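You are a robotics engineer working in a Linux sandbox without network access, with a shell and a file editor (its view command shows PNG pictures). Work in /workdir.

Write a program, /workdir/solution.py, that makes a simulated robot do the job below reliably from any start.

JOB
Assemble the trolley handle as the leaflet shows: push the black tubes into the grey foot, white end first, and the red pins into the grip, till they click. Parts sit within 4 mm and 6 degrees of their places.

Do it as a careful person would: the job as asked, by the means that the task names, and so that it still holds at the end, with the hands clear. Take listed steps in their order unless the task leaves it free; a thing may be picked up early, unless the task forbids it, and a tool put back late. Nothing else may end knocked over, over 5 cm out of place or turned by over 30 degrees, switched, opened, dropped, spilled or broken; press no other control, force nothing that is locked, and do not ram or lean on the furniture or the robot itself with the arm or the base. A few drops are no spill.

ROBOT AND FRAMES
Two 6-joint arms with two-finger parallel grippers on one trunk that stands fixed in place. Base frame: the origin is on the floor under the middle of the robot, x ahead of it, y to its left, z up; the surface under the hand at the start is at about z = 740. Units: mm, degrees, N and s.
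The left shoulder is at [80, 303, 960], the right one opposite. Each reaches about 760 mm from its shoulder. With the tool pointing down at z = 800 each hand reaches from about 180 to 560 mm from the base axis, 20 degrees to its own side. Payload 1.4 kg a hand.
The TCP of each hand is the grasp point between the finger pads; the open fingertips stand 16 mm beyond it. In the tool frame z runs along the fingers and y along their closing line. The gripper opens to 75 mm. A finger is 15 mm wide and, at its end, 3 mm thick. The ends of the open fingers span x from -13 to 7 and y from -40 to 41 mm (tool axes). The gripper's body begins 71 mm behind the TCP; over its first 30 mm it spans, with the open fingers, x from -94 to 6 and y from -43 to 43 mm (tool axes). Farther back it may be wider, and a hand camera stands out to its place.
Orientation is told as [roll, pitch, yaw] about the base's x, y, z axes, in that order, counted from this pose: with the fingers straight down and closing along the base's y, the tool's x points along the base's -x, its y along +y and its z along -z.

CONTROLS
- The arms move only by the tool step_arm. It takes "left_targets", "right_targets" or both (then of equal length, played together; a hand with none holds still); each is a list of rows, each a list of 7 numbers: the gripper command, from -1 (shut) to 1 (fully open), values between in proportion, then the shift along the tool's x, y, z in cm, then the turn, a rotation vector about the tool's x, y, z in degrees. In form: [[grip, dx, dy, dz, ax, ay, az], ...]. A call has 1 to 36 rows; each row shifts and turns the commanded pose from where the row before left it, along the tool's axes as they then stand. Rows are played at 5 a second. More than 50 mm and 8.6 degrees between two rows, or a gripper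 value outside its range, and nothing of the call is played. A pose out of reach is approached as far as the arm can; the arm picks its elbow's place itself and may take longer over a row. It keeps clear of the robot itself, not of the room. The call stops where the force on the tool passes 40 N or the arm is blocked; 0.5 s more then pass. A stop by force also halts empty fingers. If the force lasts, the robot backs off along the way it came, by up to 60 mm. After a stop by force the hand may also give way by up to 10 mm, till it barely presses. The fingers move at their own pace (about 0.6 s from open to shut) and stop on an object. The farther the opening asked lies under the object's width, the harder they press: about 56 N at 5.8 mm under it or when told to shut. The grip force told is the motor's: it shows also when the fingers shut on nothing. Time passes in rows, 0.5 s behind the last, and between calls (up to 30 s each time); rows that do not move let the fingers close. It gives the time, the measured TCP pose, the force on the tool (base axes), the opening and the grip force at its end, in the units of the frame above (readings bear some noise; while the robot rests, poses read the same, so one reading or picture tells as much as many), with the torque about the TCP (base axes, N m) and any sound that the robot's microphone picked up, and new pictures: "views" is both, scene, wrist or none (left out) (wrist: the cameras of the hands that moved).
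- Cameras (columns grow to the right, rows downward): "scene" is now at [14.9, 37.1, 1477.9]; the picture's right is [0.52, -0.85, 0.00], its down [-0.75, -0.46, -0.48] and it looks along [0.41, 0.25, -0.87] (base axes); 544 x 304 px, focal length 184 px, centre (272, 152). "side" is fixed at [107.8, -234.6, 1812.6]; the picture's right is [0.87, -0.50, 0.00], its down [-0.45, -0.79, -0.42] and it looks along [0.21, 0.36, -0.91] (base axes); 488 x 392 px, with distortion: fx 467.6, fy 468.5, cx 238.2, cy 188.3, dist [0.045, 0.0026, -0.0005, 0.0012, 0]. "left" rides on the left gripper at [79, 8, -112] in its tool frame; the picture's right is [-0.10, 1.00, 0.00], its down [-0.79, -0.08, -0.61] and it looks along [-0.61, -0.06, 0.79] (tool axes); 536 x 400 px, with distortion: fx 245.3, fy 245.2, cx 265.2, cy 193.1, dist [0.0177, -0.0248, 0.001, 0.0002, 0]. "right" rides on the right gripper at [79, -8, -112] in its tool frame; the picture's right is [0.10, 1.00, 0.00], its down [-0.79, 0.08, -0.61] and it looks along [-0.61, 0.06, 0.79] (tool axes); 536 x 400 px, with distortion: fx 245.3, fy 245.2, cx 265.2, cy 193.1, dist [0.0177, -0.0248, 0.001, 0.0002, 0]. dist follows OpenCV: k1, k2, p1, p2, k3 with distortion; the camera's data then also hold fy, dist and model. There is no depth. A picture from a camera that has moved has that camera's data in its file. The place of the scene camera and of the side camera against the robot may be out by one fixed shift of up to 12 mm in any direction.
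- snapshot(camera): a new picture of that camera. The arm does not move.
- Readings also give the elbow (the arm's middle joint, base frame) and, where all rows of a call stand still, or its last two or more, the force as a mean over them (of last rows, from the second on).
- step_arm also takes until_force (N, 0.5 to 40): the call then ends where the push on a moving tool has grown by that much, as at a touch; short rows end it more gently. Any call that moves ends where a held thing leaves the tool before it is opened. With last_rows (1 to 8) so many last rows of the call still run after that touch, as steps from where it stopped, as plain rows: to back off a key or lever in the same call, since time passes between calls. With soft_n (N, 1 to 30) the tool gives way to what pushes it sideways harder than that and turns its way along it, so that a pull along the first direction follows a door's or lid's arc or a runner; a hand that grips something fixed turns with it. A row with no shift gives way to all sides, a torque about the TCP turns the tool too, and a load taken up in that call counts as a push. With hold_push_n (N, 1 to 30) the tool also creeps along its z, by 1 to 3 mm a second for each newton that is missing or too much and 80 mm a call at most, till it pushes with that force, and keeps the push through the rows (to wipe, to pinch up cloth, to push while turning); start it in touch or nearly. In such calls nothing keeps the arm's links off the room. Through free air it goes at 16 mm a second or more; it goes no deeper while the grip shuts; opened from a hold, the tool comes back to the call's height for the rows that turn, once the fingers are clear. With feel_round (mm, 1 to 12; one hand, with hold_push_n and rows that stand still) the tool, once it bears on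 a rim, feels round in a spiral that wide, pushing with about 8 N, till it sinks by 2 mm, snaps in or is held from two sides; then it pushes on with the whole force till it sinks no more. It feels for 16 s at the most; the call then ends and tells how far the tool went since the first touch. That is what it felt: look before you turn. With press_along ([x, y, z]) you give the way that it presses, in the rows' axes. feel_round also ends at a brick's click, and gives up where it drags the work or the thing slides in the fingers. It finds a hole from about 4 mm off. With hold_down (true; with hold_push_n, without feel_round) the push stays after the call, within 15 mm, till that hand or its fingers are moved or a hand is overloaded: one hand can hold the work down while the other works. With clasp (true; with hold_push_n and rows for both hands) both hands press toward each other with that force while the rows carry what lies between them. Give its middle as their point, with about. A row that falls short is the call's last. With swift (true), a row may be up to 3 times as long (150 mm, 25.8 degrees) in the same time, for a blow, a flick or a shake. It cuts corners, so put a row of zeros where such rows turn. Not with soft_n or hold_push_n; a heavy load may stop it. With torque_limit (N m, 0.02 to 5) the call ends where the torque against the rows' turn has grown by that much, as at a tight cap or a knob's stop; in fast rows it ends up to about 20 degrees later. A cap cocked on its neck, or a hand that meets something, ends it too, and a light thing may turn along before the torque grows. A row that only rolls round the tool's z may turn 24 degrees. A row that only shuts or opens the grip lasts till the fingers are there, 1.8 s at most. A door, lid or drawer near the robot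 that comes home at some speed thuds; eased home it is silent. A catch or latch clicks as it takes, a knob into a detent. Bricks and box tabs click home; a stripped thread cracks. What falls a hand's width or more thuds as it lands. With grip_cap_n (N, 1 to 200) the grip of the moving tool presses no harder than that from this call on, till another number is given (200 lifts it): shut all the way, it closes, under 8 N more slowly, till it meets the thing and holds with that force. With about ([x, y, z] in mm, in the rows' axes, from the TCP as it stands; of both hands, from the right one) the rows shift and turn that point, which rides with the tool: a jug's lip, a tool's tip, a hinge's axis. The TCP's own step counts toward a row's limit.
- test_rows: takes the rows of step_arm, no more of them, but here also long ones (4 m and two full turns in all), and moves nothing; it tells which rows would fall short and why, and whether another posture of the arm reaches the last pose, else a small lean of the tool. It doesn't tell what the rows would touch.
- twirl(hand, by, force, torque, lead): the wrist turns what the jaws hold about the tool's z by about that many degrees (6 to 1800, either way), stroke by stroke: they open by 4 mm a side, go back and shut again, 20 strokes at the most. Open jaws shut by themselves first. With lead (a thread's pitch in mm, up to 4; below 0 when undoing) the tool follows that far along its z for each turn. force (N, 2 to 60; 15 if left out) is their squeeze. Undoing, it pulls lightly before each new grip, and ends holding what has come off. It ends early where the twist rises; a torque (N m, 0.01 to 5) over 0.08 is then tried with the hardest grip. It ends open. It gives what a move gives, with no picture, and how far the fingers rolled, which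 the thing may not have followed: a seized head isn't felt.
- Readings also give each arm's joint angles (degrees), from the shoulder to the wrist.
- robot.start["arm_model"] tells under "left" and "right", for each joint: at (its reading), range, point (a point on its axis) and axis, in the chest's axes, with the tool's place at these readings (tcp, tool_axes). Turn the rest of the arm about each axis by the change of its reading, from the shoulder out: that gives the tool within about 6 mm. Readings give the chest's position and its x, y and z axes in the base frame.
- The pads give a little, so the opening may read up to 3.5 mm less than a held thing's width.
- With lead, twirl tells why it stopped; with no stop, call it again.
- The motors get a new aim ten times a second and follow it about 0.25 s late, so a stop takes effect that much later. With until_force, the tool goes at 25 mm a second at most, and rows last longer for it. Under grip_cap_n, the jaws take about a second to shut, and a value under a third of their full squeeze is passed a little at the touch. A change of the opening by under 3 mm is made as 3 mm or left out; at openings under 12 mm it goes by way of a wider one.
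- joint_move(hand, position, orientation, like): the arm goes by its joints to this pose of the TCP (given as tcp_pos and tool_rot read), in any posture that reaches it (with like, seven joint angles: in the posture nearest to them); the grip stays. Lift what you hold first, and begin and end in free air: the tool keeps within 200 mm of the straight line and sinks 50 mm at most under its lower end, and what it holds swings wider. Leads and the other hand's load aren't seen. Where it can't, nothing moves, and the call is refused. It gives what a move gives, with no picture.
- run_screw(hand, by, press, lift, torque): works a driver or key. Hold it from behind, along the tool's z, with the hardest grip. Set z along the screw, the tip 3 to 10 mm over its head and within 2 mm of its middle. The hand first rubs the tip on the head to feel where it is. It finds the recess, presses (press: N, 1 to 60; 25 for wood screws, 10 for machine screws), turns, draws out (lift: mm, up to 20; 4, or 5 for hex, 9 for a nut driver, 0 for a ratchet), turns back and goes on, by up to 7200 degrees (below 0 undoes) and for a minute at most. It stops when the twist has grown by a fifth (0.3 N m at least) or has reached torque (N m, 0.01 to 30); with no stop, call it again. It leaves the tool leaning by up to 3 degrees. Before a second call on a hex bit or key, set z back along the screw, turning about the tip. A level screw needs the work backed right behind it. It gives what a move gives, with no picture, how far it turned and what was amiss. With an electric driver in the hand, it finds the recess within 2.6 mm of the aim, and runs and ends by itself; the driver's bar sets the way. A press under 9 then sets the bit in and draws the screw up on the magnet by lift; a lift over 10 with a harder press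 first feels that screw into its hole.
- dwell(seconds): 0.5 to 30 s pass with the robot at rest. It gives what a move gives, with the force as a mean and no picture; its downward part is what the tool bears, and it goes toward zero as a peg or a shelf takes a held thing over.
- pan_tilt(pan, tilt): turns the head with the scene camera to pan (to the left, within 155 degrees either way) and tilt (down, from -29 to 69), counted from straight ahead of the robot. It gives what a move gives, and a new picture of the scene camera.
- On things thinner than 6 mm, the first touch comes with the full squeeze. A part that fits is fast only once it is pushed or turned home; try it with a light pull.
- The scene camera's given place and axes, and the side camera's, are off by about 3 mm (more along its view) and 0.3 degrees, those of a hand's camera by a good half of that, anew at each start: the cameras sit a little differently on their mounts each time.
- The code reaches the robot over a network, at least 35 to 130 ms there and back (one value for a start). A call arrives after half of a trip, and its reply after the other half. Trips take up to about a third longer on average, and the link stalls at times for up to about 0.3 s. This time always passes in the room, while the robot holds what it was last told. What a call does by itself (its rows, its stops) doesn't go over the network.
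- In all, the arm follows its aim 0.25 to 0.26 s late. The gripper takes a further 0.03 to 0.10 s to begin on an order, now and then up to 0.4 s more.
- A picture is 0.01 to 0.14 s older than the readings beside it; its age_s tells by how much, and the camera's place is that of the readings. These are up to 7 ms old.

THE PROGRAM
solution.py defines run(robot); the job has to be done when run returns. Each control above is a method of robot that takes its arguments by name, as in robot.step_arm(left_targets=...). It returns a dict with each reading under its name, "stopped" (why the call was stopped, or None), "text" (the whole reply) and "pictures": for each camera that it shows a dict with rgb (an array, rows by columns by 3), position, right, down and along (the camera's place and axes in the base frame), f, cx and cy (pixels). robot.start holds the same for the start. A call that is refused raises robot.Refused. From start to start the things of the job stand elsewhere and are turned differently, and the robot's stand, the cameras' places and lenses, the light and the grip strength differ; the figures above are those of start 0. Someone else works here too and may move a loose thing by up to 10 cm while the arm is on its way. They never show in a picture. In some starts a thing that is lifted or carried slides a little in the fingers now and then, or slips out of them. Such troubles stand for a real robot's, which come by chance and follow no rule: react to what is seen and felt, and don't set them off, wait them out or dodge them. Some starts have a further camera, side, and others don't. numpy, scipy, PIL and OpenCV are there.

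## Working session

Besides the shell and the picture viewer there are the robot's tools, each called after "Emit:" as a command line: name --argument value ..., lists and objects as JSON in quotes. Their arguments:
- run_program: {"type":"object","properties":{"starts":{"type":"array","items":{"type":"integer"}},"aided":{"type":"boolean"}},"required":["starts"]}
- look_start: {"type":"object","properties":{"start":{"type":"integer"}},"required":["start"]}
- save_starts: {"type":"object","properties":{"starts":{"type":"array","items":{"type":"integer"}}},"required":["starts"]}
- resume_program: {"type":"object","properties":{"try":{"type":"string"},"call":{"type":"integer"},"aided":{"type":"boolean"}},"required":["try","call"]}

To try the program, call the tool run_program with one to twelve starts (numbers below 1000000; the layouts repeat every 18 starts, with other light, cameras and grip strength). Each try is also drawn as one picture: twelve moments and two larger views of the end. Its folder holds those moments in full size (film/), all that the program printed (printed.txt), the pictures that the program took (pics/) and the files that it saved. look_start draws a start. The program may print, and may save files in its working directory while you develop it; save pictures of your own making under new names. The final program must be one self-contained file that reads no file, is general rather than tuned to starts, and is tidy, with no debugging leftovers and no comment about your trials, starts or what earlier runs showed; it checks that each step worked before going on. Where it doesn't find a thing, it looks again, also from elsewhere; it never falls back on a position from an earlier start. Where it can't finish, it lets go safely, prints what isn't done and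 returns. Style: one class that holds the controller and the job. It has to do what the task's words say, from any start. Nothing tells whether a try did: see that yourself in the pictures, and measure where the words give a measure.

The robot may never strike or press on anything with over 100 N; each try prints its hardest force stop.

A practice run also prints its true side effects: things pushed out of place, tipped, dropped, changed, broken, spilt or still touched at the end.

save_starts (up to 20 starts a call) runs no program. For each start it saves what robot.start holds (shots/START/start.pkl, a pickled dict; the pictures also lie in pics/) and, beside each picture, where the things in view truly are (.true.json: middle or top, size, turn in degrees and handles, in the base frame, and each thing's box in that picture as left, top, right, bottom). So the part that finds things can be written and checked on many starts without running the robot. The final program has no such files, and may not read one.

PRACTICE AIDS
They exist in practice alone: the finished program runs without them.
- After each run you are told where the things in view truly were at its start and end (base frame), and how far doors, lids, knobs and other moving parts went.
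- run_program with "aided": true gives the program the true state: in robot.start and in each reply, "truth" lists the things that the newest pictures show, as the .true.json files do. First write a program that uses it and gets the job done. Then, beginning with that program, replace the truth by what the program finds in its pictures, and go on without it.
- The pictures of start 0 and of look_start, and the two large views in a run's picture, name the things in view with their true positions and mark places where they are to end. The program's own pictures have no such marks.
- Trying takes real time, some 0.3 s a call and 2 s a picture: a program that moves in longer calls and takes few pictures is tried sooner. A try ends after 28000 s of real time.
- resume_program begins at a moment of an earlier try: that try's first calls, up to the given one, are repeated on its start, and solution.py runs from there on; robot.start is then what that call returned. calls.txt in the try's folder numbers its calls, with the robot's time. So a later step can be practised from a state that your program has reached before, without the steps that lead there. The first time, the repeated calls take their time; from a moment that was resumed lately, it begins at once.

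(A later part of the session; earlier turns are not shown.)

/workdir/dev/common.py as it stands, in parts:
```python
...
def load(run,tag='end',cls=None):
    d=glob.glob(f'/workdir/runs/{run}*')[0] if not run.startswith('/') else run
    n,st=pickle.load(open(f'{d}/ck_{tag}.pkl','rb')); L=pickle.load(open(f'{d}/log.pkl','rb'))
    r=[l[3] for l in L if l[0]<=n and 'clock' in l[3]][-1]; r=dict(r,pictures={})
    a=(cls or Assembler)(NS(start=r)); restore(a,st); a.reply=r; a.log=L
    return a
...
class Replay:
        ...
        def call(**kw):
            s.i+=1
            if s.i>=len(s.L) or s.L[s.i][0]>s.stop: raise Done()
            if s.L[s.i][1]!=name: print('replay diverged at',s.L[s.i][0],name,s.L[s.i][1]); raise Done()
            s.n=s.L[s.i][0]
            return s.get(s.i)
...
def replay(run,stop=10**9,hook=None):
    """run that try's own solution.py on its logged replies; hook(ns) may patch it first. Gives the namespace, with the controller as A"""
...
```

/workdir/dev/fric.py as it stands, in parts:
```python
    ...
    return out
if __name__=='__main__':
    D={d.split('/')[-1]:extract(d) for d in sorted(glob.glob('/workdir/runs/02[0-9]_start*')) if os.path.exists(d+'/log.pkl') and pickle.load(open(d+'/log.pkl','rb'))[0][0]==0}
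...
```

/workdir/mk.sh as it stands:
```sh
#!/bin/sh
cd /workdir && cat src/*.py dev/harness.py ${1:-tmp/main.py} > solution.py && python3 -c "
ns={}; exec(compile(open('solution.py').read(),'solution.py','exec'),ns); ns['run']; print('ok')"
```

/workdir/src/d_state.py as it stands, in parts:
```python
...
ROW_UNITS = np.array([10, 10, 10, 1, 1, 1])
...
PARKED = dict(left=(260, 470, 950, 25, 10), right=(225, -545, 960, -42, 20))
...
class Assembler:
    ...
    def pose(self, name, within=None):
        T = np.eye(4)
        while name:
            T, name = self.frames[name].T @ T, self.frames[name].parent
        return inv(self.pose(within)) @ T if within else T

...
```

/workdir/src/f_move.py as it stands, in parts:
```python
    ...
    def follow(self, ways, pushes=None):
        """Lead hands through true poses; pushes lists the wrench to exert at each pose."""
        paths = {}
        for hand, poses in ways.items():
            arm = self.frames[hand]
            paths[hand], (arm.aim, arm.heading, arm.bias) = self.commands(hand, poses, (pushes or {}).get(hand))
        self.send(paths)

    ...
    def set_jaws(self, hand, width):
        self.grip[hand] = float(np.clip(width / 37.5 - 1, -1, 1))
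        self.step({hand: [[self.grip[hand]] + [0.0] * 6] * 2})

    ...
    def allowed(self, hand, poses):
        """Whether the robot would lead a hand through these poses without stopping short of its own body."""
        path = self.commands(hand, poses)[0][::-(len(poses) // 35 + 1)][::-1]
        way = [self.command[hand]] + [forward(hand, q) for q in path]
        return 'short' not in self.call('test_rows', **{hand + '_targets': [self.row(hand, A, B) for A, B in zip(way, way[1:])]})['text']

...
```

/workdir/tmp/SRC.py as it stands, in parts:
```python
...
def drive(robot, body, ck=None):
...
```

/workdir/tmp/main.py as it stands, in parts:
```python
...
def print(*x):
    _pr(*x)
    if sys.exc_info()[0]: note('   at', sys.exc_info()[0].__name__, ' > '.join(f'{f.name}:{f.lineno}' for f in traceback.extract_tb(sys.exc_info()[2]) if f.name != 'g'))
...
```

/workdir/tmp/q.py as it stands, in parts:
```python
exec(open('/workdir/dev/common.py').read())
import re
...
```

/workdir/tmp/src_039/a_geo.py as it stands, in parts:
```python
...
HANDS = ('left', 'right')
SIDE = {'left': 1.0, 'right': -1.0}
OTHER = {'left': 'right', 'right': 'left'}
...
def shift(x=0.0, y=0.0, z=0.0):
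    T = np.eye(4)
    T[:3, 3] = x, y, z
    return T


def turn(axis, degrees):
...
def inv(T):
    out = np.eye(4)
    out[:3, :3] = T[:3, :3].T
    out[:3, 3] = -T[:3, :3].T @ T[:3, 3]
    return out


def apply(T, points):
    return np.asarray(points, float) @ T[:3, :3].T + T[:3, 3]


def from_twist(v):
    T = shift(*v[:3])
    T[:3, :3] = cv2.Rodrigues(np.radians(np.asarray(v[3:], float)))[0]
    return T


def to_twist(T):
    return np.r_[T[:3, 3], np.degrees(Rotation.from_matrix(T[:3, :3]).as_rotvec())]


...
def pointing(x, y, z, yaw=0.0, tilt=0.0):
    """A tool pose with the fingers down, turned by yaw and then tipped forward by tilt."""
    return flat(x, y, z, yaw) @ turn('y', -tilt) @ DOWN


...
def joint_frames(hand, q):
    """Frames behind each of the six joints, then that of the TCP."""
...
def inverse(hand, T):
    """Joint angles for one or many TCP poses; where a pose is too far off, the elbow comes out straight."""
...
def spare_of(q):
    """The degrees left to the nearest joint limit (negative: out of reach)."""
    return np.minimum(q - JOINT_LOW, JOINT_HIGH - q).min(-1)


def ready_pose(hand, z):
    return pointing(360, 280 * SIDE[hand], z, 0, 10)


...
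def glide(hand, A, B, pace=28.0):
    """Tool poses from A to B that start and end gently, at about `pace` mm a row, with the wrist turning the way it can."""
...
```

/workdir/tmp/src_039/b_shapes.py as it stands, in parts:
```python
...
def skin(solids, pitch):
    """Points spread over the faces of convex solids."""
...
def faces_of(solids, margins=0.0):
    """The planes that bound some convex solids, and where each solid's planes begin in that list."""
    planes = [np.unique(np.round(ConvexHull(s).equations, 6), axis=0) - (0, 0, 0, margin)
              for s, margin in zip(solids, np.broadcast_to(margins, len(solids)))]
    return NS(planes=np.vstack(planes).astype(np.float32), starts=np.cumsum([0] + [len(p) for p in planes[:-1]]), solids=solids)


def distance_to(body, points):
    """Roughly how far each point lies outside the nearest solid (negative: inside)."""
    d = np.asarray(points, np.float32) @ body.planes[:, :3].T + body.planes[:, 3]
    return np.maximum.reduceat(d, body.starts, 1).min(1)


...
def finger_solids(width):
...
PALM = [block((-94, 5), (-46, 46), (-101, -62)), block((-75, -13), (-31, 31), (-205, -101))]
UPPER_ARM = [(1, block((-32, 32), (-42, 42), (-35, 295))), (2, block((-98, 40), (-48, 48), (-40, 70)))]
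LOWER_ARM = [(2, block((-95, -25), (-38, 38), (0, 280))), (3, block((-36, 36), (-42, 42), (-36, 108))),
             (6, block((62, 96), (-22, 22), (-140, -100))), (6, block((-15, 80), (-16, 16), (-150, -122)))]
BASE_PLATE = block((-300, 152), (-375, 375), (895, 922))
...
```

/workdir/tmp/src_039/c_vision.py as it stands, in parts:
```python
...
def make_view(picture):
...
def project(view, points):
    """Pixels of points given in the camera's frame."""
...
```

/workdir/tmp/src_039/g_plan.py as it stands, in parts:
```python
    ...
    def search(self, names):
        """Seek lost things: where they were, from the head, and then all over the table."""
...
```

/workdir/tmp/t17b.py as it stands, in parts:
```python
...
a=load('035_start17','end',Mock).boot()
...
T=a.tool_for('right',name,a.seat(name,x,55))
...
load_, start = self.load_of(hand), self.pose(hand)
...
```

```bash
cd /workdir; sed -n 1,178p src/a_geo.py | grep -v '^$' | sed -n 1,175p; grep -n "BASE_PLATE\|LOWER_ARM\|^PALM\|UPPER_ARM" -A2 src/b_shapes.py | head -50
```

```text
"""Two-handed assembly of the trolley handle.
Lengths are in mm, angles in degrees, forces in N. Poses are 4 x 4 transforms; a twist is a shift and a rotation vector.
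"""
from bisect import insort
from itertools import islice, product
from types import SimpleNamespace as NS
import cv2
import numpy as np
from scipy.spatial import ConvexHull
from scipy.spatial.transform import Rotation
TABLE = 740.0
HANDS = ('left', 'right')
SIDE = {'left': 1.0, 'right': -1.0}
OTHER = {'left': 'right', 'right': 'left'}
DOWN = np.diag([-1.0, 1.0, -1.0, 1.0])
# ---------------------------------------------------------------- geometry
def shift(x=0.0, y=0.0, z=0.0):
    T = np.eye(4)
    T[:3, 3] = x, y, z
    return T
def turn(axis, degrees):
    c, s = np.cos(np.radians(degrees)), np.sin(np.radians(degrees))
    i, j = {'x': (1, 2), 'y': (2, 0), 'z': (0, 1)}[axis]
    T = np.eye(4)
    T[i, i] = T[j, j] = c
    T[i, j], T[j, i] = -s, s
    return T
def inv(T):
    out = np.eye(4)
    out[:3, :3] = T[:3, :3].T
    out[:3, 3] = -T[:3, :3].T @ T[:3, 3]
    return out
def apply(T, points):
    return np.asarray(points, float) @ T[:3, :3].T + T[:3, 3]
def from_twist(v):
    T = shift(*v[:3])
    T[:3, :3] = cv2.Rodrigues(np.radians(np.asarray(v[3:], float)))[0]
    return T
def to_twist(T):
    return np.r_[T[:3, 3], np.degrees(Rotation.from_matrix(T[:3, :3]).as_rotvec())]
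def adjoint(T):
    """Carries a twist of the frame at T over to the frame that T is given in."""
    A = np.zeros((6, 6))
    A[:3, :3] = A[3:, 3:] = T[:3, :3]
    A[:3, 3:] = np.radians(np.cross(T[:3, 3], T[:3, :3].T).T)
    return A
def flat(x, y, z, yaw):
    return shift(x, y, z) @ turn('z', yaw)
def yaw_of(T):
    return np.degrees(np.arctan2(-T[0, 1], T[1, 1]))
def wrap(angle, period=360.0):
    return (angle + period / 2) % period - period / 2
def pointing(x, y, z, yaw=0.0, tilt=0.0):
    """A tool pose with the fingers down, turned by yaw and then tipped forward by tilt."""
    return flat(x, y, z, yaw) @ turn('y', -tilt) @ DOWN
# ---------------------------------------------------------------- arms
JOINT_LOW = np.array([-100.0, -60.0, 22.0, -83.0, 8.0, -112.0])
JOINT_HIGH = np.array([100.0, 112.0, 169.0, 83.0, 172.0, 112.0])
JOINT_SPRING = np.radians([80.0, 80.0, 80.0, 10.0, 10.0, 10.0])
LINK_MASSES = ((1, (0, 0, 130), 1.3), (2, (-55, 0, 120), 1.0), (3, (0, 0, 40), 0.45), (4, (0, 0, 0), 0.35), (5, (0, 0, 70), 0.7))
def arm_base(hand):
    return shift(60, 300 * SIDE[hand], 959.65)
def joint_frames(hand, q):
    """Frames behind each of the six joints, then that of the TCP."""
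    s = SIDE[hand]
    steps = (arm_base(hand) @ turn('z', -s * q[0]), shift(20.1, 0, 0) @ turn('y', q[1]),
             shift(0, 0, 264) @ turn('y', q[2]), shift(-60, 0, 244.9) @ turn('y', q[3]),
             shift(0, 0, 73.6) @ turn('x', -s * (q[4] - 90)), turn('z', -s * q[5]), shift(44.05, 0, 166.5))
    frames = [steps[0]]
    for step in steps[1:]:
        frames.append(frames[-1] @ step)
    return frames
def forward(hand, q):
    return joint_frames(hand, q)[-1]
def jacobian(hand, frames):
    """Base-frame shift of the TCP and turn of the tool for one radian of each joint."""
    s = SIDE[hand]
    axes = np.array([f[:3, k] * g for f, k, g in zip(frames, (2, 1, 1, 1, 0, 2), (-s, 1, 1, 1, -s, -s))])
    levers = frames[-1][:3, 3] - np.array([f[:3, 3] for f in frames[:6]])
    return np.vstack([np.cross(axes, levers).T, axes.T])
def wrench(T, point, force):
    """A force at a point, as force and torque about the origin of T."""
    return np.r_[force, np.cross(point - T[:3, 3], force)]
def own_weight(hand, frames):
    """What the arm's weight puts on each joint, in N m."""
    J = jacobian(hand, frames)
    return sum(wrench(frames[-1], apply(frames[k], middle), (0, 0, -9.81 * mass)) @ J * (np.arange(6) <= k)
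               for k, middle, mass in LINK_MASSES) / 1000
def inverse(hand, T):
    """Joint angles for one or many TCP poses; where a pose is too far off, the elbow comes out straight."""
    s = SIDE[hand]
    x, y, z = np.moveaxis(T[..., :3, 3] - T[..., :3, :3] @ (44.05, 0, 166.5) - arm_base(hand)[:3, 3], -1, 0)
    swing = np.arctan2(y, x)
    outward = np.cos(swing) * T[..., 0, 2] + np.sin(swing) * T[..., 1, 2]
    side = [np.cos(swing) * T[..., 1, k] - np.sin(swing) * T[..., 0, k] for k in range(3)]
    pitch, lean, roll = np.arctan2(outward, T[..., 2, 2]) % (2 * np.pi), -np.arcsin(np.clip(side[2], -1, 1)), np.arctan2(side[0], side[1])
    r, z = np.hypot(x, y) - 20.1 - 73.6 * np.sin(pitch), z - 73.6 * np.cos(pitch)
    fore, crook = np.hypot(60, 244.9), np.arctan2(60, 244.9)
    bend = np.arccos(np.clip((r * r + z * z - 264 ** 2 - fore ** 2) / (2 * 264 * fore), -1, 1))
    upper = np.arctan2(r, z) - np.arctan2(fore * np.sin(bend), 264 + fore * np.cos(bend))
    return np.degrees(np.stack([-s * swing, upper, bend + crook, pitch - upper - bend - crook, np.pi / 2 - s * lean, -s * roll], -1))
def spare_of(q):
    """The degrees left to the nearest joint limit (negative: out of reach)."""
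    return np.minimum(q - JOINT_LOW, JOINT_HIGH - q).min(-1)
def ready_pose(hand, z):
    return pointing(360, 280 * SIDE[hand], z, 0, 10)
def drawn_in(hand, T):
    """A tool pose moved toward the shoulder as far as needed to leave the arm well bent."""
    way = (apply(T, (-44, 0, -240)) - arm_base(hand)[:3, 3])[:2]
    return shift(*way * min(420 / np.linalg.norm(way) - 1, 0)) @ T
def glide(hand, A, B, pace=28.0):
    """Tool poses from A to B that start and end gently, at about `pace` mm a row, with the wrist turning the way it can."""
    ends = []
    for T in (A, B):
        angles = Rotation.from_matrix((T @ DOWN)[:3, :3]).as_euler('ZYX', degrees=True)
        swing = -SIDE[hand] * inverse(hand, T)[0]
        ends.append(np.r_[T[:3, 3], swing + wrap(angles[0] - swing), angles[1:]])
    change = ends[1] - ends[0]
    count = int(max(np.linalg.norm(change[:3]), 5.6 * np.linalg.norm(change[3:])) / pace) + 2
    shares = (1 - np.cos(np.pi * np.arange(1, count + 1) / count)) / 2
    return [flat(*v[:4]) @ turn('y', v[4]) @ turn('x', v[5]) @ DOWN for v in ends[0] + shares[:, None] * change]
def read_pose(reply, hand):
    T = shift(*reply[hand + '_tcp_pos'])
    T[:3, :3] = Rotation.from_euler('xyz', reply[hand + '_tool_rot'], degrees=True).as_matrix()
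    return T @ DOWN
157:PALM = [block((-94, 5), (-46, 46), (-101, -62)), block((-75, -13), (-31, 31), (-205, -101))]
158:UPPER_ARM = [(1, block((-32, 32), (-42, 42), (-35, 295))), (2, block((-98, 40), (-48, 48), (-40, 70)))]
159:LOWER_ARM = [(2, block((-95, -25), (-38, 38), (0, 280))), (3, block((-36, 36), (-42, 42), (-36, 108))),
160-             (6, block((62, 96), (-22, 22), (-140, -100))), (6, block((-15, 80), (-16, 16), (-150, -122)))]
161:BASE_PLATE = block((-300, 152), (-375, 375), (895, 922))
162-
163-
--
167:    return [apply(frames[k], solid) for k, solid in UPPER_ARM + LOWER_ARM]
```

View /workdir/runs/040_start100/film.png

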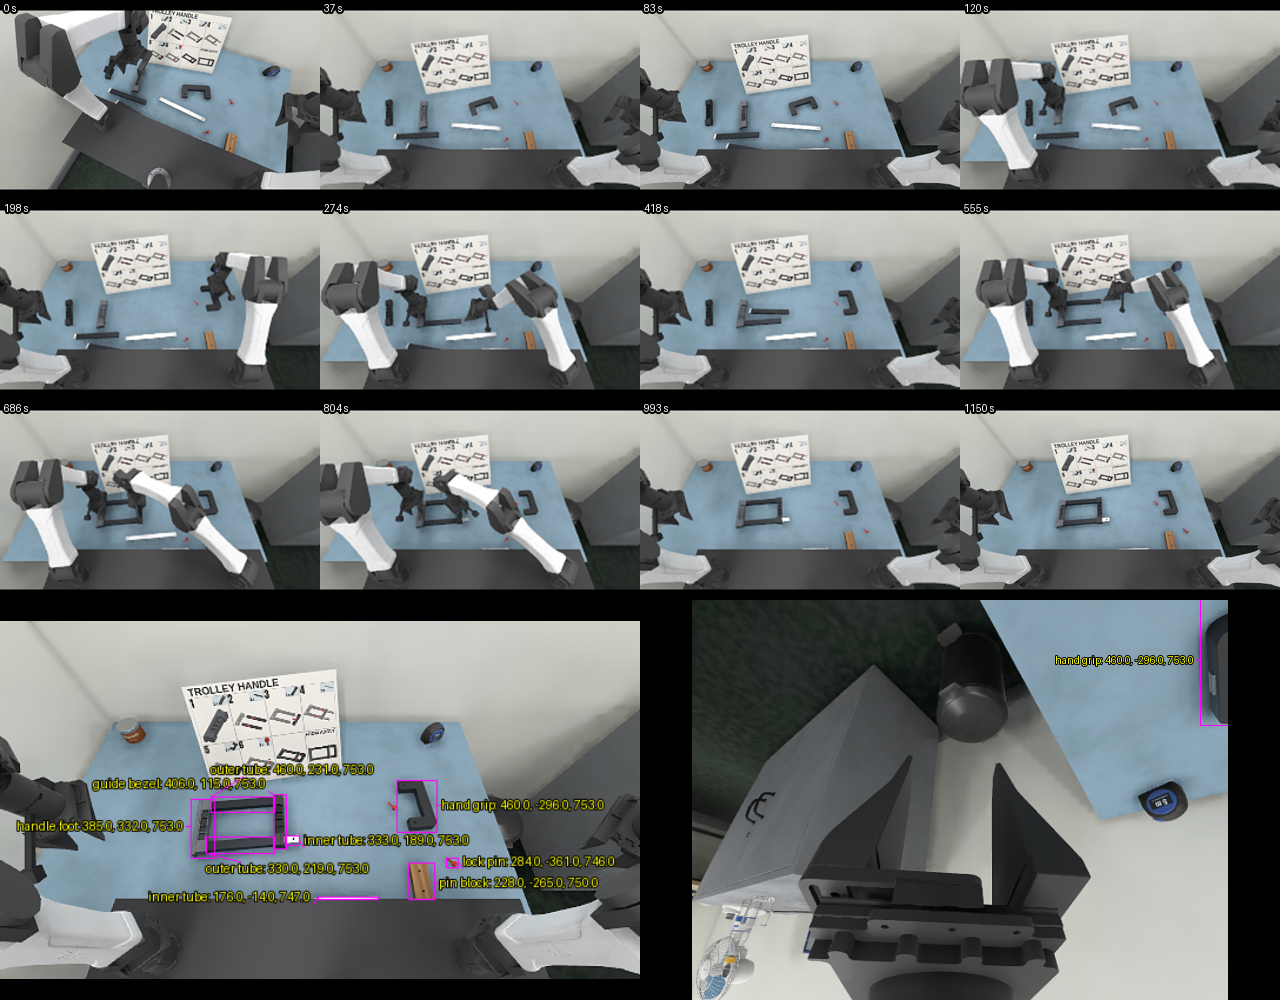

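```bash
cd /workdir; nproc; cat > dev/collect_tests.py <<'E'
exec(open('/workdir/dev/common.py').read())
import re
run=sys.argv[1]; D=[]
def hook(ns):
    A=ns['Assembler']; call=A.call
    def c(a,control,**kw):
        r=call(a,control,**kw)
        if control=='test_rows':
            k,rows=next(iter(kw.items())); hand=k.split('_')[0]; T=a.command[hand]; P=[T]
            for row in rows: T=T@from_twist(row[1:]*ROW_UNITS); P.append(T)
            D.append((hand,np.array(P),a.frames[hand].width,r['text'],a.frames[OTHER[hand]].q.copy(),[f.name for f in traceback.extract_stack()][-8:-1]))
        return r
    A.call=c
replay(run,int(sys.argv[2]),hook)
pickle.dump(D,open(f'/workdir/tmp/tests_{run}.pkl','wb')); print(run,len(D))
E
(for a in "040_start136 1300" "040_start154 1040" "040_start100 1250" "040_start97 400" "040_start115 500" "039_start115 200"; do python3 dev/collect_tests.py $a | tail -1 & done; wait)
```

```text
2
039_start115 82
040_start97 184
040_start115 199
040_start136 1101
040_start154 927
040_start100 843
```

```bash
cd /workdir; sed -n 140,167p src/b_shapes.py; cat > tmp/q.py <<'E'
exec(open('/workdir/dev/common.py').read())
import re,collections
plate=faces_of([BASE_PLATE])
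S=[(k,skin([s],8)) for k,s in UPPER_ARM[1:]+LOWER_ARM+[(6,s) for s in PALM]]
names=['elbow','fore','wrist','cam','mount','palm','motor','fingers']
def feats(hand,T,w):
    F=joint_frames(hand,inverse(hand,T)); out=[distance_to(plate,apply(F[k],p)).min() for k,p in S]
    return np.array(out+[distance_to(plate,apply(T,skin(finger_solids(w),8))).min()])
pos,neg=[],[]; reasons=collections.Counter()
for f in glob.glob('/workdir/tmp/tests_*.pkl'):
    for hand,P,w,text,qo,st in pickle.load(open(f,'rb')):
        m=re.search(r'\(row (\d+): ([^;]*); short by ([\d.]+) mm and ([\d.]+)',text)
        if not m:
            neg+=[(hand,T,w) for T in P[-3:]]; continue
        k=int(m[1]); reasons[m[2]]+=1
        if 'body' in m[2]:
            neg.append((hand,P[k-1],w)); d=np.linalg.norm(P[k][:3,3]-P[k-1][:3,3])
            if float(m[3])<d:
                T=P[k]@from_twist(to_twist(inv(P[k])@P[k-1])*float(m[3])/d); pos.append((hand,T,w,P[k]))
print(reasons,len(pos),len(neg))
uniq=lambda L:list({(x[0],*(x[1][:3].round(1).ravel()/np.tile([1,1,1,4],3)).round(1)):x for x in L}.values())
pos,neg=uniq(pos),uniq(neg); print(len(pos),len(neg))
FP=np.array([feats(*p[:3]) for p in pos]); FE=np.array([feats(p[0],p[3],p[2]) for p in pos]); FN=np.array([feats(*p) for p in neg])
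pickle.dump((pos,neg,FP,FE,FN),open('/workdir/tmp/bodyfit.pkl','wb'))
print(names); print('free min',FN.min(0),'\nfree 2%',np.percentile(FN,2,0))
lim=np.percentile(FN,1,0); who=(FP-lim).argmin(1)
for i,n in enumerate(names):
    if (who==i).any(): print(n,(who==i).sum(),'boundary',np.percentile(FP[who==i,i],[0,10,50,90,100]),'fail',np.percentile(FE[who==i,i],[0,10,50,90,100]))
E
python3 tmp/q.py
```

```text
        grip=make_shape(grip, hole_rim(-SOCKET, 24.5, 13, 3.6) + hole_rim(SOCKET, 24.5, 13, 3.6),
                        [(-79, 79, -39, -9.2), (-80.4, -49.6, -25, 39), (49.6, 80.4, -25, 39)], 13),
        outer=make_shape(outer, seam, [(-13, 13, -115, 115)], 9),
        inner=make_shape(inner, hole_rim(0, -120.5, 6.5, 3.6) + hole_rim(0, 120.5, 6.5, 3.6), [(-10.5, 10.5, -135, 135)], 6.5, 'silver'),
        pin=make_shape(pin, (), [(-7.5, 7.5, -15.5, -6), (-3, 3, -6, 15)], 7.5, 'red', 1.2),
        block=make_shape([block((-48, 48), (-22, 22), (-10, 10))], (), [(-48, 48, -22, 22)], 10, 'wood'))


def finger_solids(width):
    solids = []
    for s in (-1, 1):
        cuts = [block((6, far), (s * width / 2, s * (width / 2 + thick)), [z])
                for z, far, thick in ((16, -6, 3), (-9, -24, 9), (-48, -60, 25), (-56, -92, 26), (-69, -92, 26))]
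        solids += [np.vstack(cuts[0:2]), np.vstack(cuts[1:3]), np.vstack(cuts[2:5])]
    return solids


PALM = [block((-94, 5), (-46, 46), (-101, -62)), block((-75, -13), (-31, 31), (-205, -101))]
UPPER_ARM = [(1, block((-32, 32), (-42, 42), (-35, 295))), (2, block((-98, 40), (-48, 48), (-40, 70)))]
LOWER_ARM = [(2, block((-95, -25), (-38, 38), (0, 280))), (3, block((-36, 36), (-42, 42), (-36, 108))),
             (6, block((62, 96), (-22, 22), (-140, -100))), (6, block((-15, 80), (-16, 16), (-150, -122)))]
BASE_PLATE = block((-300, 152), (-375, 375), (895, 922))


def arm_solids(hand, q):
    """Upper arm, forearm, wrist and hand camera in the base frame."""
    frames = joint_frames(hand, q)
    return [apply(frames[k], solid) for k, solid in UPPER_ARM + LOWER_ARM]
Counter({"the arm would meet the robot's body": 2657}) 2079 4694
1141 3328
['elbow', 'fore', 'wrist', 'cam', 'mount', 'palm', 'motor', 'fingers']
free min [20.3 -7.6 -4.7  0.2 12.8  0.3 11.5 -1.1] 
free 2% [79.7 29.2 21.5 18.8 28.6 16.8 35.6 13.8]
elbow 3 boundary [55.6 58.2 68.6 69.7 70. ] fail [56.4 59.2 70.7 71.3 71.5]
wrist 11 boundary [22.6 22.7 30.  31.1 31.1] fail [14.7 14.8 17.6 23.2 28.1]
cam 53 boundary [-0.   0.1 11.6 26.2 53.5] fail [-0.   0.5  7.8 24.4 52.2]
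mount 12 boundary [30.7 31.9 40.1 50.6 63. ] fail [18.7 20.4 29.5 47.5 60.4]
palm 631 boundary [ 1.6 16.7 21.1 26.3 48.1] fail [-10.6  11.   16.3  23.3  48.2]
motor 183 boundary [24.4 36.4 44.4 49.8 56.1] fail [16.  29.6 36.8 47.  55.5]
fingers 248 boundary [ 3.8 11.5 16.2 20.7 41.5] fail [ 2.4  6.7 12.2 19.3 43.1]
```

```bash
cd /workdir; cat > tmp/q.py <<'E'
exec(open('/workdir/dev/common.py').read())
from scipy.optimize import minimize, least_squares
pos,neg,FP,FE,FN=pickle.load(open('/workdir/tmp/bodyfit.pkl','rb'))
def frames(L,i=1): return np.array([[joint_frames(x[0],inverse(x[0],x[i]))[k] for k in (2,3,6)] for x in L])
A,B,E=frames(pos),frames(neg),frames(pos,3)
def box(p,hi):
    lo=np.array([-300,-hi[1],hi[2]]); h=np.array([hi[0],hi[1],hi[3]])
    d=np.maximum(lo-p,p-h); return np.linalg.norm(np.maximum(d,0),axis=-1)+np.minimum(d.max(-1),0)
# capsules: frame, a, b, r
caps=[(0,(-60,0,0),(-60,0,245),55),(1,(0,0,0),(0,0,74),60),(2,(-44,0,-166),(-44,0,-70),70),(2,(-44,0,-70),(0,0,0),35),(2,(79,0,-112),(0,0,-130),40)]
x0=np.concatenate([[152,375,895,922]]+[np.r_[a,b,r] for _,a,b,r in caps]).astype(float)
def clear(x,F):
    out=[]
    for i,(k,*_) in enumerate(caps):
        v=x[4+7*i:11+7*i]; p=v[:3]+np.linspace(0,1,9)[:,None]*(v[3:6]-v[:3])
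        P=np.einsum('nij,mj->nmi',F[:,k,:3,:3],p)+F[:,k,None,:3,3]
        out.append(box(P,x[:4]).min(1)-v[6])
    return np.array(out)
def res(x): return np.r_[clear(x,A).min(0),2*np.minimum(clear(x,B).min(0)+5,0),np.maximum(clear(x,E).min(0),0),(x-x0)/6]
r=least_squares(res,x0,loss='soft_l1',f_scale=2,max_nfev=60); x=r.x
print(x[:4]); print(x[4:].reshape(-1,7))
c=clear(x,A); print('boundary',np.percentile(c.min(0),[1,5,25,50,75,95,99]),np.bincount(c.argmin(0)))
print('free',np.percentile(clear(x,B).min(0),[0,0.2,1,2,5])); print('fail',np.percentile(clear(x,E).min(0),[50,75,90,95,99]))
for i in np.argsort(-c.min(0))[:60:4]: print(pos[i][0],pos[i][1][:3,3],pos[i][1][:3,2].round(2).tolist(),inverse(pos[i][0],pos[i][1]),pos[i][2],c[:,i])
pickle.dump(x,open('/workdir/tmp/caps.pkl','wb'))
E
python3 tmp/q.py
```

```text
[170.  419.5 799.3 853.5]
[[ -60.     0.     0.   -60.    -0.   245.    55. ]
 [  -0.3   -0.6   -0.    -0.2   -0.3   74.    59.2]
 [ -76.4   -2.8  -70.1   -5.4    0.4  -61.5   44.4]
 [ -40.    -9.3  -56.7    0.5    1.    -4.7   27.5]
 [  71.6   -5.2 -119.8   -0.1   -0.6 -129.9   25.2]]
boundary [-2.7 -1.7 -0.7 -0.   0.7  1.8  5. ] [   0    0 1003   93   45]
free [-10.7  -4.9  -3.   -2.5  -1.4]
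fail [-6.9 -4.6 -2.8 -2.3 -0.7]
left [208.  425.8 819.3] [-0.02, -0.23, -0.97] [-53.8  14.4 132.3  44.5  83.1  35. ] 50.4 [164.8  92.7   7.9  10.2  78.9]
left [204.  303.  783.2] [-0.27, -0.24, -0.93] [-24.7  17.  145.   38.2  84.   66.1] 50.0 [119.8  47.4   5.3   8.6  60.9]
right [206.2  65.4 797.3] [-0.23, -0.19, -0.95] [ 67.6  61.8  57.   76.7  82.1 -25.9] 50.2 [128.3  59.2   5.1   8.9  69.6]
right [205.9  34.7 799.3] [-0.23, -0.2, -0.95] [ 66.2  54.3  71.1  70.5  82.6 -27.2] 49.6 [130.   60.5   4.9   8.6  70.8]
right [205.8 -86.2 795. ] [-0.22, -0.21, -0.95] [ 58.2  34.8 108.8  53.6  85.3 -34.7] 50.2 [126.1  56.    4.4   8.5  67.1]
left [204.5 427.8 791.5] [0.21, -0.49, -0.85] [-65.   30.8 127.7  43.9  66.6  15.6] 50.4 [144.4  81.1   3.7   6.8  45.9]
right [204.4  64.7 797.6] [-0.23, -0.19, -0.95] [ 67.8  61.5  57.5  76.6  82.  -25.6] 49.6 [127.8  58.5   3.4   7.1  68.7]
left [208.  423.1 819. ] [-0.01, 0.03, -1.0] [-47.2   1.6 142.5  35.   91.6  42.3] 50.4 [159.6  86.1   3.    9.8  68.7]
right [203.9 -56.1 796.1] [-0.23, -0.21, -0.95] [ 60.9  38.9 101.1  57.   84.4 -32.1] 49.6 [126.2  56.1   2.7   6.5  66.8]
left [211.3 445.5 821.7] [0.01, 0.52, -0.85] [-32.8 -13.1 156.3  18.1 115.6  52.4] 50.4 [149.   79.9   2.3  19.   30.9]
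left [207.6 302.6 802.8] [-0.15, -0.24, -0.96] [-26.5   7.  148.5  38.3  81.5  63. ] 50.4 [131.5  56.5   2.2   9.9  68.3]
left [214.4 330.2 807.7] [-0.01, 0.52, -0.85] [  6.8  -6.4 154.6  36.6 121.1  88.1] 48.4 [146.1  70.8   2.   15.9  17.3]
left [207.2 244.  776.2] [-0.34, 0.06, -0.94] [ 29.   18.9 140.2  40.   83.4 -71.3] 50.2 [128.5  57.8   1.9  13.   67.2]
left [195.7  82.2 792.4] [-0.56, -0.02, -0.83] [ 48.6  38.6 106.5  58.   64.6 -46.9] 48.2 [145.5  82.3  15.8   1.8  71.3]
left [217.6 269.6 776.2] [-0.28, 0.31, -0.91] [ 32.4  24.4 138.3  41.2  96.2 -68.3] 50.2 [115.1  45.5   1.8  17.8  68. ]
```

```bash
cd /workdir; cat > tmp/main_body.py <<'E'
def body(a):
    rng=np.random.default_rng(int(abs(a.robot.start['left_tcp_pos'][0])*10)); D=[]
    for hand in HANDS:
        a.follow({hand:glide(hand,a.pose(hand),pointing(*PARKED[hand]))})
    for hand in HANDS:
        a.follow({hand:glide(hand,a.pose(hand),ready_pose(hand,900))})
        for w in (0,45):
            a.set_jaws(hand,w); n=0
            while n<220:
                G=pointing(0,rng.uniform(-480,480),rng.choice([750,750,760,790,820]),rng.uniform(-180,180),rng.uniform(0,62))@turn('z',rng.uniform(-180,180))
                line=np.array([shift(x)@G for x in range(330,150,-9)])
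                if G[0,2]>0.25 or spare_of(inverse(hand,line[:17])).min()<2: continue
                line=line[:17+(spare_of(inverse(hand,line[17:]))>0).sum()]
                way=[a.command[hand]]+glide(hand,a.command[hand],line[0],90)+list(line[1:])
                if len(way)>37: continue
                n+=1
                r=a.call('test_rows',**{hand+'_targets':[a.row(hand,A,B) for A,B in zip(way,way[1:])]})
                D.append((hand,np.array(way),a.frames[hand].width,r['text'],None,None))
        a.follow({hand:glide(hand,a.pose(hand),pointing(*PARKED[hand]))})
    pickle.dump(D,open('tests.pkl','wb'))
def run(robot): drive(robot, body)
E
./mk.sh tmp/main_body.py
```

```text
ok
```

Emit:
run_program --starts '[10,7]' --aided true

```text
start 10: the program ran to its end; ended at 80 s after 890 calls; force stops 0; side effects: none; picture: runs/041_start10/film.png
truly, at the start (base frame, mm): handle foot middle [379.0, 319.0, 753.0], turned 10.0 degrees; guide bezel middle [391.0, 522.0, 753.0], turned 19.0 degrees; inner tube middle [304.0, 19.0, 747.0], turned -5.0 degrees; inner tube middle [176.0, -14.0, 747.0], turned 2.0 degrees; hand grip middle [437.0, -21.0, 753.0], turned 20.0 degrees; outer tube middle [183.0, 254.0, 749.0], turned -9.0 degrees; outer tube middle [255.0, 330.0, 749.0], turned 3.0 degrees; lock pin middle [459.0, -223.0, 748.0], turned -142.0 degrees; lock pin middle [233.0, -139.0, 748.0], turned -55.0 degrees; pin block middle [228.0, -265.0, 750.0], turned -90.0 degrees; leaflet middle [657.0, 147.0, 873.0], turned -79.0 degrees
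truly, at the end (base frame, mm): handle foot middle [379.0, 319.0, 753.0], turned 10.0 degrees; guide bezel middle [391.0, 522.0, 753.0], turned 19.0 degrees; inner tube middle [304.0, 19.0, 747.0], turned -5.0 degrees; inner tube middle [176.0, -14.0, 747.0], turned 2.0 degrees; hand grip middle [437.0, -21.0, 753.0], turned 20.0 degrees; outer tube middle [183.0, 254.0, 749.0], turned -9.0 degrees; outer tube middle [255.0, 330.0, 749.0], turned 3.0 degrees; lock pin middle [459.0, -223.0, 748.0], turned -142.0 degrees; lock pin middle [233.0, -139.0, 748.0], turned -55.0 degrees; pin block middle [228.0, -265.0, 750.0], turned -90.0 degrees

start 7: the program ran to its end; ended at 128 s after 890 calls; force stops 0; side effects: none; picture: runs/041_start7/film.png
truly, at the start (base frame, mm): handle foot middle [381.0, 379.0, 753.0], turned 36.0 degrees; guide bezel middle [419.0, 513.0, 753.0], turned -26.0 degrees; inner tube middle [182.0, -19.0, 747.0], turned 10.0 degrees; inner tube middle [250.0, -33.0, 747.0], turned -3.0 degrees; hand grip middle [372.0, 79.0, 753.0], turned -71.0 degrees; outer tube middle [196.0, 387.0, 749.0], turned -1.0 degrees; outer tube middle [252.0, 335.0, 749.0], turned 4.0 degrees; lock pin middle [498.0, -97.0, 748.0], turned 102.0 degrees; lock pin middle [498.0, 63.0, 748.0], turned 4.0 degrees; pin block middle [228.0, -265.0, 750.0], turned -90.0 degrees
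truly, at the end (base frame, mm): handle foot middle [381.0, 379.0, 753.0], turned 36.0 degrees; guide bezel middle [419.0, 513.0, 753.0], turned -26.0 degrees; inner tube middle [182.0, -19.0, 747.0], turned 10.0 degrees; inner tube middle [250.0, -33.0, 747.0], turned -3.0 degrees; hand grip middle [372.0, 79.0, 753.0], turned -71.0 degrees; outer tube middle [196.0, 387.0, 749.0], turned -1.0 degrees; outer tube middle [252.0, 335.0, 749.0], turned 4.0 degrees; lock pin middle [498.0, -97.0, 748.0], turned 102.0 degrees; lock pin middle [498.0, 63.0, 748.0], turned 4.0 degrees; pin block middle [228.0, -265.0, 750.0], turned -90.0 degrees
```

```bash
cd /workdir; cp runs/041_start10/tests.pkl tmp/tests_a.pkl; cp runs/041_start7/tests.pkl tmp/tests_b.pkl; cat > dev/fit_body.py <<'E'
exec(open('/workdir/dev/common.py').read())
import re,collections
from scipy.optimize import least_squares
pos,neg=[],[]; reasons=collections.Counter()
for f in glob.glob('/workdir/tmp/tests_*.pkl'):
    for hand,P,w,text,qo,st in pickle.load(open(f,'rb'))[::1 if len(f)<26 else 4]:
        m=re.search(r'\(row (\d+): ([^;]*); short by ([\d.]+) mm and ([\d.]+)',text)
        if not m:
            neg+=[(hand,P[-1],w)]; continue
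        k=int(m[1]); reasons[m[2]]+=1
        if 'body' in m[2]:
            d=np.linalg.norm(P[k][:3,3]-P[k-1][:3,3])
            if float(m[3])<d+5 and k>1:
                T=P[k]@from_twist(to_twist(inv(P[k])@P[k-1])*float(m[3])/d); pos.append((hand,T,w,P[k]))
print(reasons,len(pos),len(neg))
def frames(L,i=1):
    F=np.array([[joint_frames(x[0],inverse(x[0],x[i]))[k] for k in (2,3,6)] for x in L])
    return F,np.array([x[2] for x in L]),np.array([SIDE[x[0]] for x in L])
A,B=frames(pos),frames(neg)
def box(p,hi):
    lo=np.array([-300,-hi[1],hi[2]]); h=np.array([hi[0],hi[1],hi[3]])
    d=np.maximum(lo-p,p-h); return np.linalg.norm(np.maximum(d,0),axis=-1)+np.minimum(d.max(-1),0)
S=[(k,skin([s],14)) for k,s in LOWER_ARM+[(6,s) for s in PALM]]
def clouds(D):
    F,w,_=D; out=[np.einsum('nij,mj->nmi',F[:,(2,3,6).index(k),:3,:3],p)+F[:,(2,3,6).index(k),None,:3,3] for k,p in S]
    fs=skin(finger_solids(0.1),10); p=fs[None]+np.sign(fs)[None]*np.c_[0*w,w/2,0*w][:,None]
    return out+[np.einsum('nij,nmj->nmi',F[:,2,:3,:3],p)+F[:,2,None,:3,3]]
CA,CB=clouds(A),clouds(B)
def clear(x,C): return np.array([box(P,x[:4]).min(1)-r for P,r in zip(C,x[4:])])
if __name__=='__main__':
  for z0 in ((895,922),(760,922),(800,860)):
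    x0=np.r_[152,375,z0,np.full(7,15.)]
    res=lambda x: np.r_[clear(x,CA).min(0),2*np.minimum(clear(x,CB).min(0)+5,0),(x-x0)/20]
    r=least_squares(res,x0,loss='soft_l1',f_scale=2,max_nfev=40); x=r.x
    c=clear(x,CA); print(x,round(r.cost)); print(' boundary',np.percentile(c.min(0),[1,5,25,50,75,95,99]),np.bincount(c.argmin(0)),'free',np.percentile(clear(x,CB).min(0),[0,0.2,1,2,5]))
E
python3 dev/fit_body.py
```

```text
Counter({"the arm would meet the robot's body": 2305}) 2305 291/workdir/dev/fit_body.py:14: RuntimeWarning: invalid value encountered in divide
  T=P[k]@from_twist(to_twist(inv(P[k])@P[k-1])*float(m[3])/d); pos.append((hand,T,w,P[k]))
Traceback (most recent call last):
  File "/workdir/dev/fit_body.py", line 34, in <module>
    r=least_squares(res,x0,loss='soft_l1',f_scale=2,max_nfev=40); x=r.x
ValueError: Residuals are not finite in the initial point.
```

```bash
cd /workdir; sed -i 's/if float(m\[3\])<d+5 and k>1:/if float(m[3])<d+5 and k>1 and d>3:/' dev/fit_body.py; python3 dev/fit_body.py
```

```text
Counter({"the arm would meet the robot's body": 2305}) 2299 291
[320.5 504.  891.9 864.5  13.9  13.8  13.9  13.9  13.9  13.8  13.8] 96
 boundary [-0.2 -0.2 -0.1 -0.1  0.   0.4  1.4] [ 16 180 333 414 666 469 221] free [-0.2 -0.2 -0.2 -0.2 -0.2]
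[185.1 453.7 769.3 880.7 -23.1 -49.5 -29.8 -10.3 -28.2 -34.3 -22. ] 6182
 boundary [-16.2  -4.3  -1.   -0.1   1.    5.2  10.8] [   1    2  148  317  322    4 1505] free [-11.2 -11.  -10.   -4.3  -2.1]
[181.7 451.4 774.4 874.  -17.6 -40.7 -23.  -24.  -24.7 -31.7 -18.4] 5726
 boundary [-10.9  -3.9  -1.1  -0.1   1.    6.1  10.9] [   2    7  442    0  315    1 1532] free [-8.3 -8.2 -5.3 -3.5 -2. ]
```

```bash
cd /workdir; cat > tmp/q.py <<'E'
__name__='x'; exec(open('/workdir/dev/fit_body.py').read())
caps=[(0,(-60,0,0),(-60,0,245),55,0),(1,(0,0,0),(0,0,74),60,0),(2,(-76,0,-70),(-5,0,-62),44,0),(2,(-40,0,-57),(0,0,-5),27,1),(2,(-40,0,-57),(0,0,-5),27,-1),(2,(72,0,-120),(0,0,-130),25,0),(2,(-44,0,-170),(-44,0,-90),35,0)]
def clear(x,D):
    F,w,s=D; out=[]
    for i,(k,_,_,_,f) in enumerate(caps):
        j=i-(f<0); v=x[4+7*j:11+7*j]; p=v[:3]+np.linspace(0,1,7)[:,None]*(v[3:6]-v[:3])
        p=p[None]*np.c_[np.ones(len(w)),np.full(len(w),f) if f else s,np.ones(len(w))][:,None]+(f*w/2)[:,None,None]*np.array([0,1,0])
        P=np.einsum('nij,nmj->nmi',F[:,k,:3,:3],p)+F[:,k,None,:3,3]
        out.append(box(P,x[:4]).min(1)-v[6])
    return np.array(out)
for z0 in ((170,420,800,853),(152,400,780,900)):
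    x0=np.concatenate([z0]+[np.r_[a,b,r] for _,a,b,r,_ in caps]).astype(float)
    res=lambda x: np.r_[clear(x,A).min(0),2*np.minimum(clear(x,B).min(0)+5,0),(x-x0)/10]
    r=least_squares(res,x0,loss='soft_l1',f_scale=2,max_nfev=40); x=r.x
    print(x[:4],round(r.cost)); print(x[4:].reshape(-1,7))
    c=clear(x,A); print('boundary',np.percentile(c.min(0),[1,5,25,50,75,95,99]),np.bincount(c.argmin(0)),'free',np.percentile(clear(x,B).min(0),[0,0.2,1,2,5]))
pickle.dump(x,open('/workdir/tmp/caps.pkl','wb'))
L=[(T[0,3],h,T,w,0) for h,T,w,_ in pos if T[2,3]<762]+[(T[0,3],h,T,w,1) for h,T,w in neg if T[2,3]<762]
for x,h,T,w,ok in sorted(L,key=lambda v:v[0])[:400:14]: print(h[0],T[:3,3],'z',T[:3,2].round(2).tolist(),'x',T[:3,0].round(2).tolist(),w,ok)
E
python3 tmp/q.py
```

```text
Counter({"the arm would meet the robot's body": 2305}) 2299 291
[150.9 424.4 800.6 850. ] 7251
[[ -60.     0.     0.   -60.     0.   245.    55. ]
 [   0.7    0.     0.   -17.9    4.3   76.    52.6]
 [ -63.3   -1.6  -81.8  -25.2    1.3  -78.6   56.8]
 [ -84.9   12.8  -58.7    0.5    8.4  -41.5   27. ]
 [ -40.     0.   -57.    -0.    -0.    -5.    27. ]
 [  86.5    8.1 -122.5  -17.3   20.9 -176.6   29.6]
 [ -44.     0.  -170.   -44.     0.   -90.    35. ]]
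boundary [-7.7 -4.3 -1.4 -0.1  1.5  7.2 17.5] [  0   2 404 770 674 449] free [-7.3 -6.7 -5.9 -5.5 -3.9]
[150.9 424.4 800.5 850. ] 7281
[[ -60.    -0.     0.   -60.    -0.8  241.7   51.8]
 [  27.4    1.4    2.5   -8.5  -25.8  116.2   12.8]
 [ -63.3   -1.7  -81.8  -25.2    1.3  -78.6   56.8]
 [ -84.9   12.9  -58.7    0.5    8.4  -41.5   27. ]
 [ -40.    -0.   -57.    -0.    -0.    -5.    27. ]
 [  86.7    8.1 -122.4   24.4   12.  -150.4   29.4]
 [ -48.6    2.9 -176.8  -44.2    0.2  -90.2   39.3]]
boundary [-7.7 -4.3 -1.4 -0.1  1.5  7.3 17.5] [  0   1 404 772 673 447   2] free [-7.3 -6.7 -5.9 -5.4 -3.9]
l [159.  447.2 760. ] z [-0.45, -0.28, -0.85] x [-0.8, -0.29, 0.52] 0.0 1
l [159. 144. 750.] z [-0.42, 0.11, -0.9] x [-0.87, -0.35, 0.36] 0.0 1
l [159.  299.3 750. ] z [-0.51, 0.23, -0.83] x [-0.86, -0.2, 0.47] 45.3 1
r [159.  -71.7 750. ] z [-0.54, 0.26, -0.8] x [-0.4, 0.76, 0.51] 0.0 1
r [ 159.  -476.5  750. ] z [-0.13, 0.38, -0.92] x [-0.09, 0.92, 0.39] 0.0 1
l [159.  437.9 750. ] z [-0.26, 0.16, -0.95] x [-0.95, -0.22, 0.22] 0.0 1
r [159.  -31.6 750. ] z [-0.6, 0.32, -0.74] x [-0.12, -0.94, -0.31] 0.0 1
l [162.  367.1 750. ] z [-0.27, 0.01, -0.96] x [-0.94, -0.23, 0.26] 0.0 0
r [164.  -40.3 750. ] z [-0.3, 0.58, -0.76] x [-0.81, 0.26, 0.52] 45.5 0
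l [166.  386.1 750. ] z [-0.05, -0.79, -0.62] x [-0.93, -0.19, 0.32] 45.1 0
l [168.   76.9 750. ] z [-0.24, 0.03, -0.97] x [-0.87, 0.44, 0.23] 0.0 0
r [ 170.  -217.2  750. ] z [-0.17, 0.1, -0.98] x [-0.88, 0.43, 0.2] 0.0 0
l [171.   61.6 750. ] z [-0.07, 0.05, -1.0] x [-0.99, -0.08, 0.07] 45.1 0
l [173.  411.2 750. ] z [-0.41, -0.24, -0.88] x [0.24, -0.96, 0.15] 0.0 0
r [174.   -4.6 760. ] z [-0.17, -0.01, -0.99] x [-0.83, 0.54, 0.14] 0.0 0
l [176.   87.2 760. ] z [-0.06, -0.11, -0.99] x [-0.96, 0.26, 0.03] 0.0 0
r [ 178.  -188.6  750. ] z [-0.35, 0.62, -0.7] x [-0.24, 0.66, 0.71] 0.0 0
l [179.  261.7 760. ] z [-0.11, 0.13, -0.99] x [-0.95, -0.3, 0.07] 0.0 0
l [181.   -1.7 760. ] z [-0.2, -0.15, -0.97] x [-0.66, 0.75, 0.02] 0.0 0
r [ 183.  -167.8  750. ] z [-0.14, -0.03, -0.99] x [-0.9, -0.42, 0.14] 45.3 0
l [184.  432.6 750. ] z [0.15, -0.1, -0.98] x [-0.99, 0.01, -0.16] 0.0 0
r [ 185.  -471.4  750. ] z [-0.53, -0.52, -0.67] x [-0.84, 0.42, 0.33] 45.3 0
l [186.  441.9 750. ] z [-0.12, 0.77, -0.63] x [-0.75, 0.35, 0.56] 45.1 0
l [ 187.  -123.2  760. ] z [-0.4, -0.57, -0.71] x [-0.22, 0.82, -0.54] 45.3 0
l [189. 372. 750.] z [-0.21, 0.05, -0.98] x [-0.74, 0.65, 0.19] 45.3 0
r [ 190. -130.  750.] z [-0.15, 0.16, -0.97] x [-0.11, -0.98, -0.15] 0.0 0
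r [ 192.  -270.4  760. ] z [-0.11, 0.23, -0.97] x [-0.99, 0.04, 0.12] 45.3 0
l [193.  265.6 760. ] z [-0.05, 0.14, -0.99] x [-0.99, -0.12, 0.03] 45.1 0
l [195.  270.3 760. ] z [-0.06, -0.01, -1.0] x [-0.77, -0.64, 0.05] 45.3 0
```

```bash
cd /workdir; cat > tmp/q.py <<'E'
exec(open('/workdir/dev/common.py').read())
st=pickle.load(open('/workdir/shots/0/start.pkl','rb'))
ims=[]
for cam in ('scene','side'):
    v=make_view(st['pictures'][cam]); im=cv2.resize((255*(v.rgb[...,::-1]/255)**0.6).astype(np.uint8),None,fx=2,fy=2,interpolation=cv2.INTER_CUBIC)
    for (x,y,z),c in (((152,375,922),(0,0,255)),((151,425,850),(0,255,0)),((151,425,800),(255,255,0))):
        C=np.array([(-100,y,z),(x,y,z),(x,-y,z),(-100,-y,z)],float)
        P=np.vstack([a+np.linspace(0,1,50)[:,None]*(b-a) for a,b in zip(C,C[1:])]); p=apply(inv(v.pose),P); p=p[p[:,2]>50]
        for u in project(v,p): cv2.circle(im,tuple((u*2).astype(int).tolist()),1,c,-1)
    ims.append(cv2.copyMakeBorder(im,0,784-im.shape[0],0,0,cv2.BORDER_CONSTANT))
cv2.imwrite('/workdir/tmp/v.png',np.hstack(ims))
E
python3 tmp/q.py
```

```text
(no output)
```

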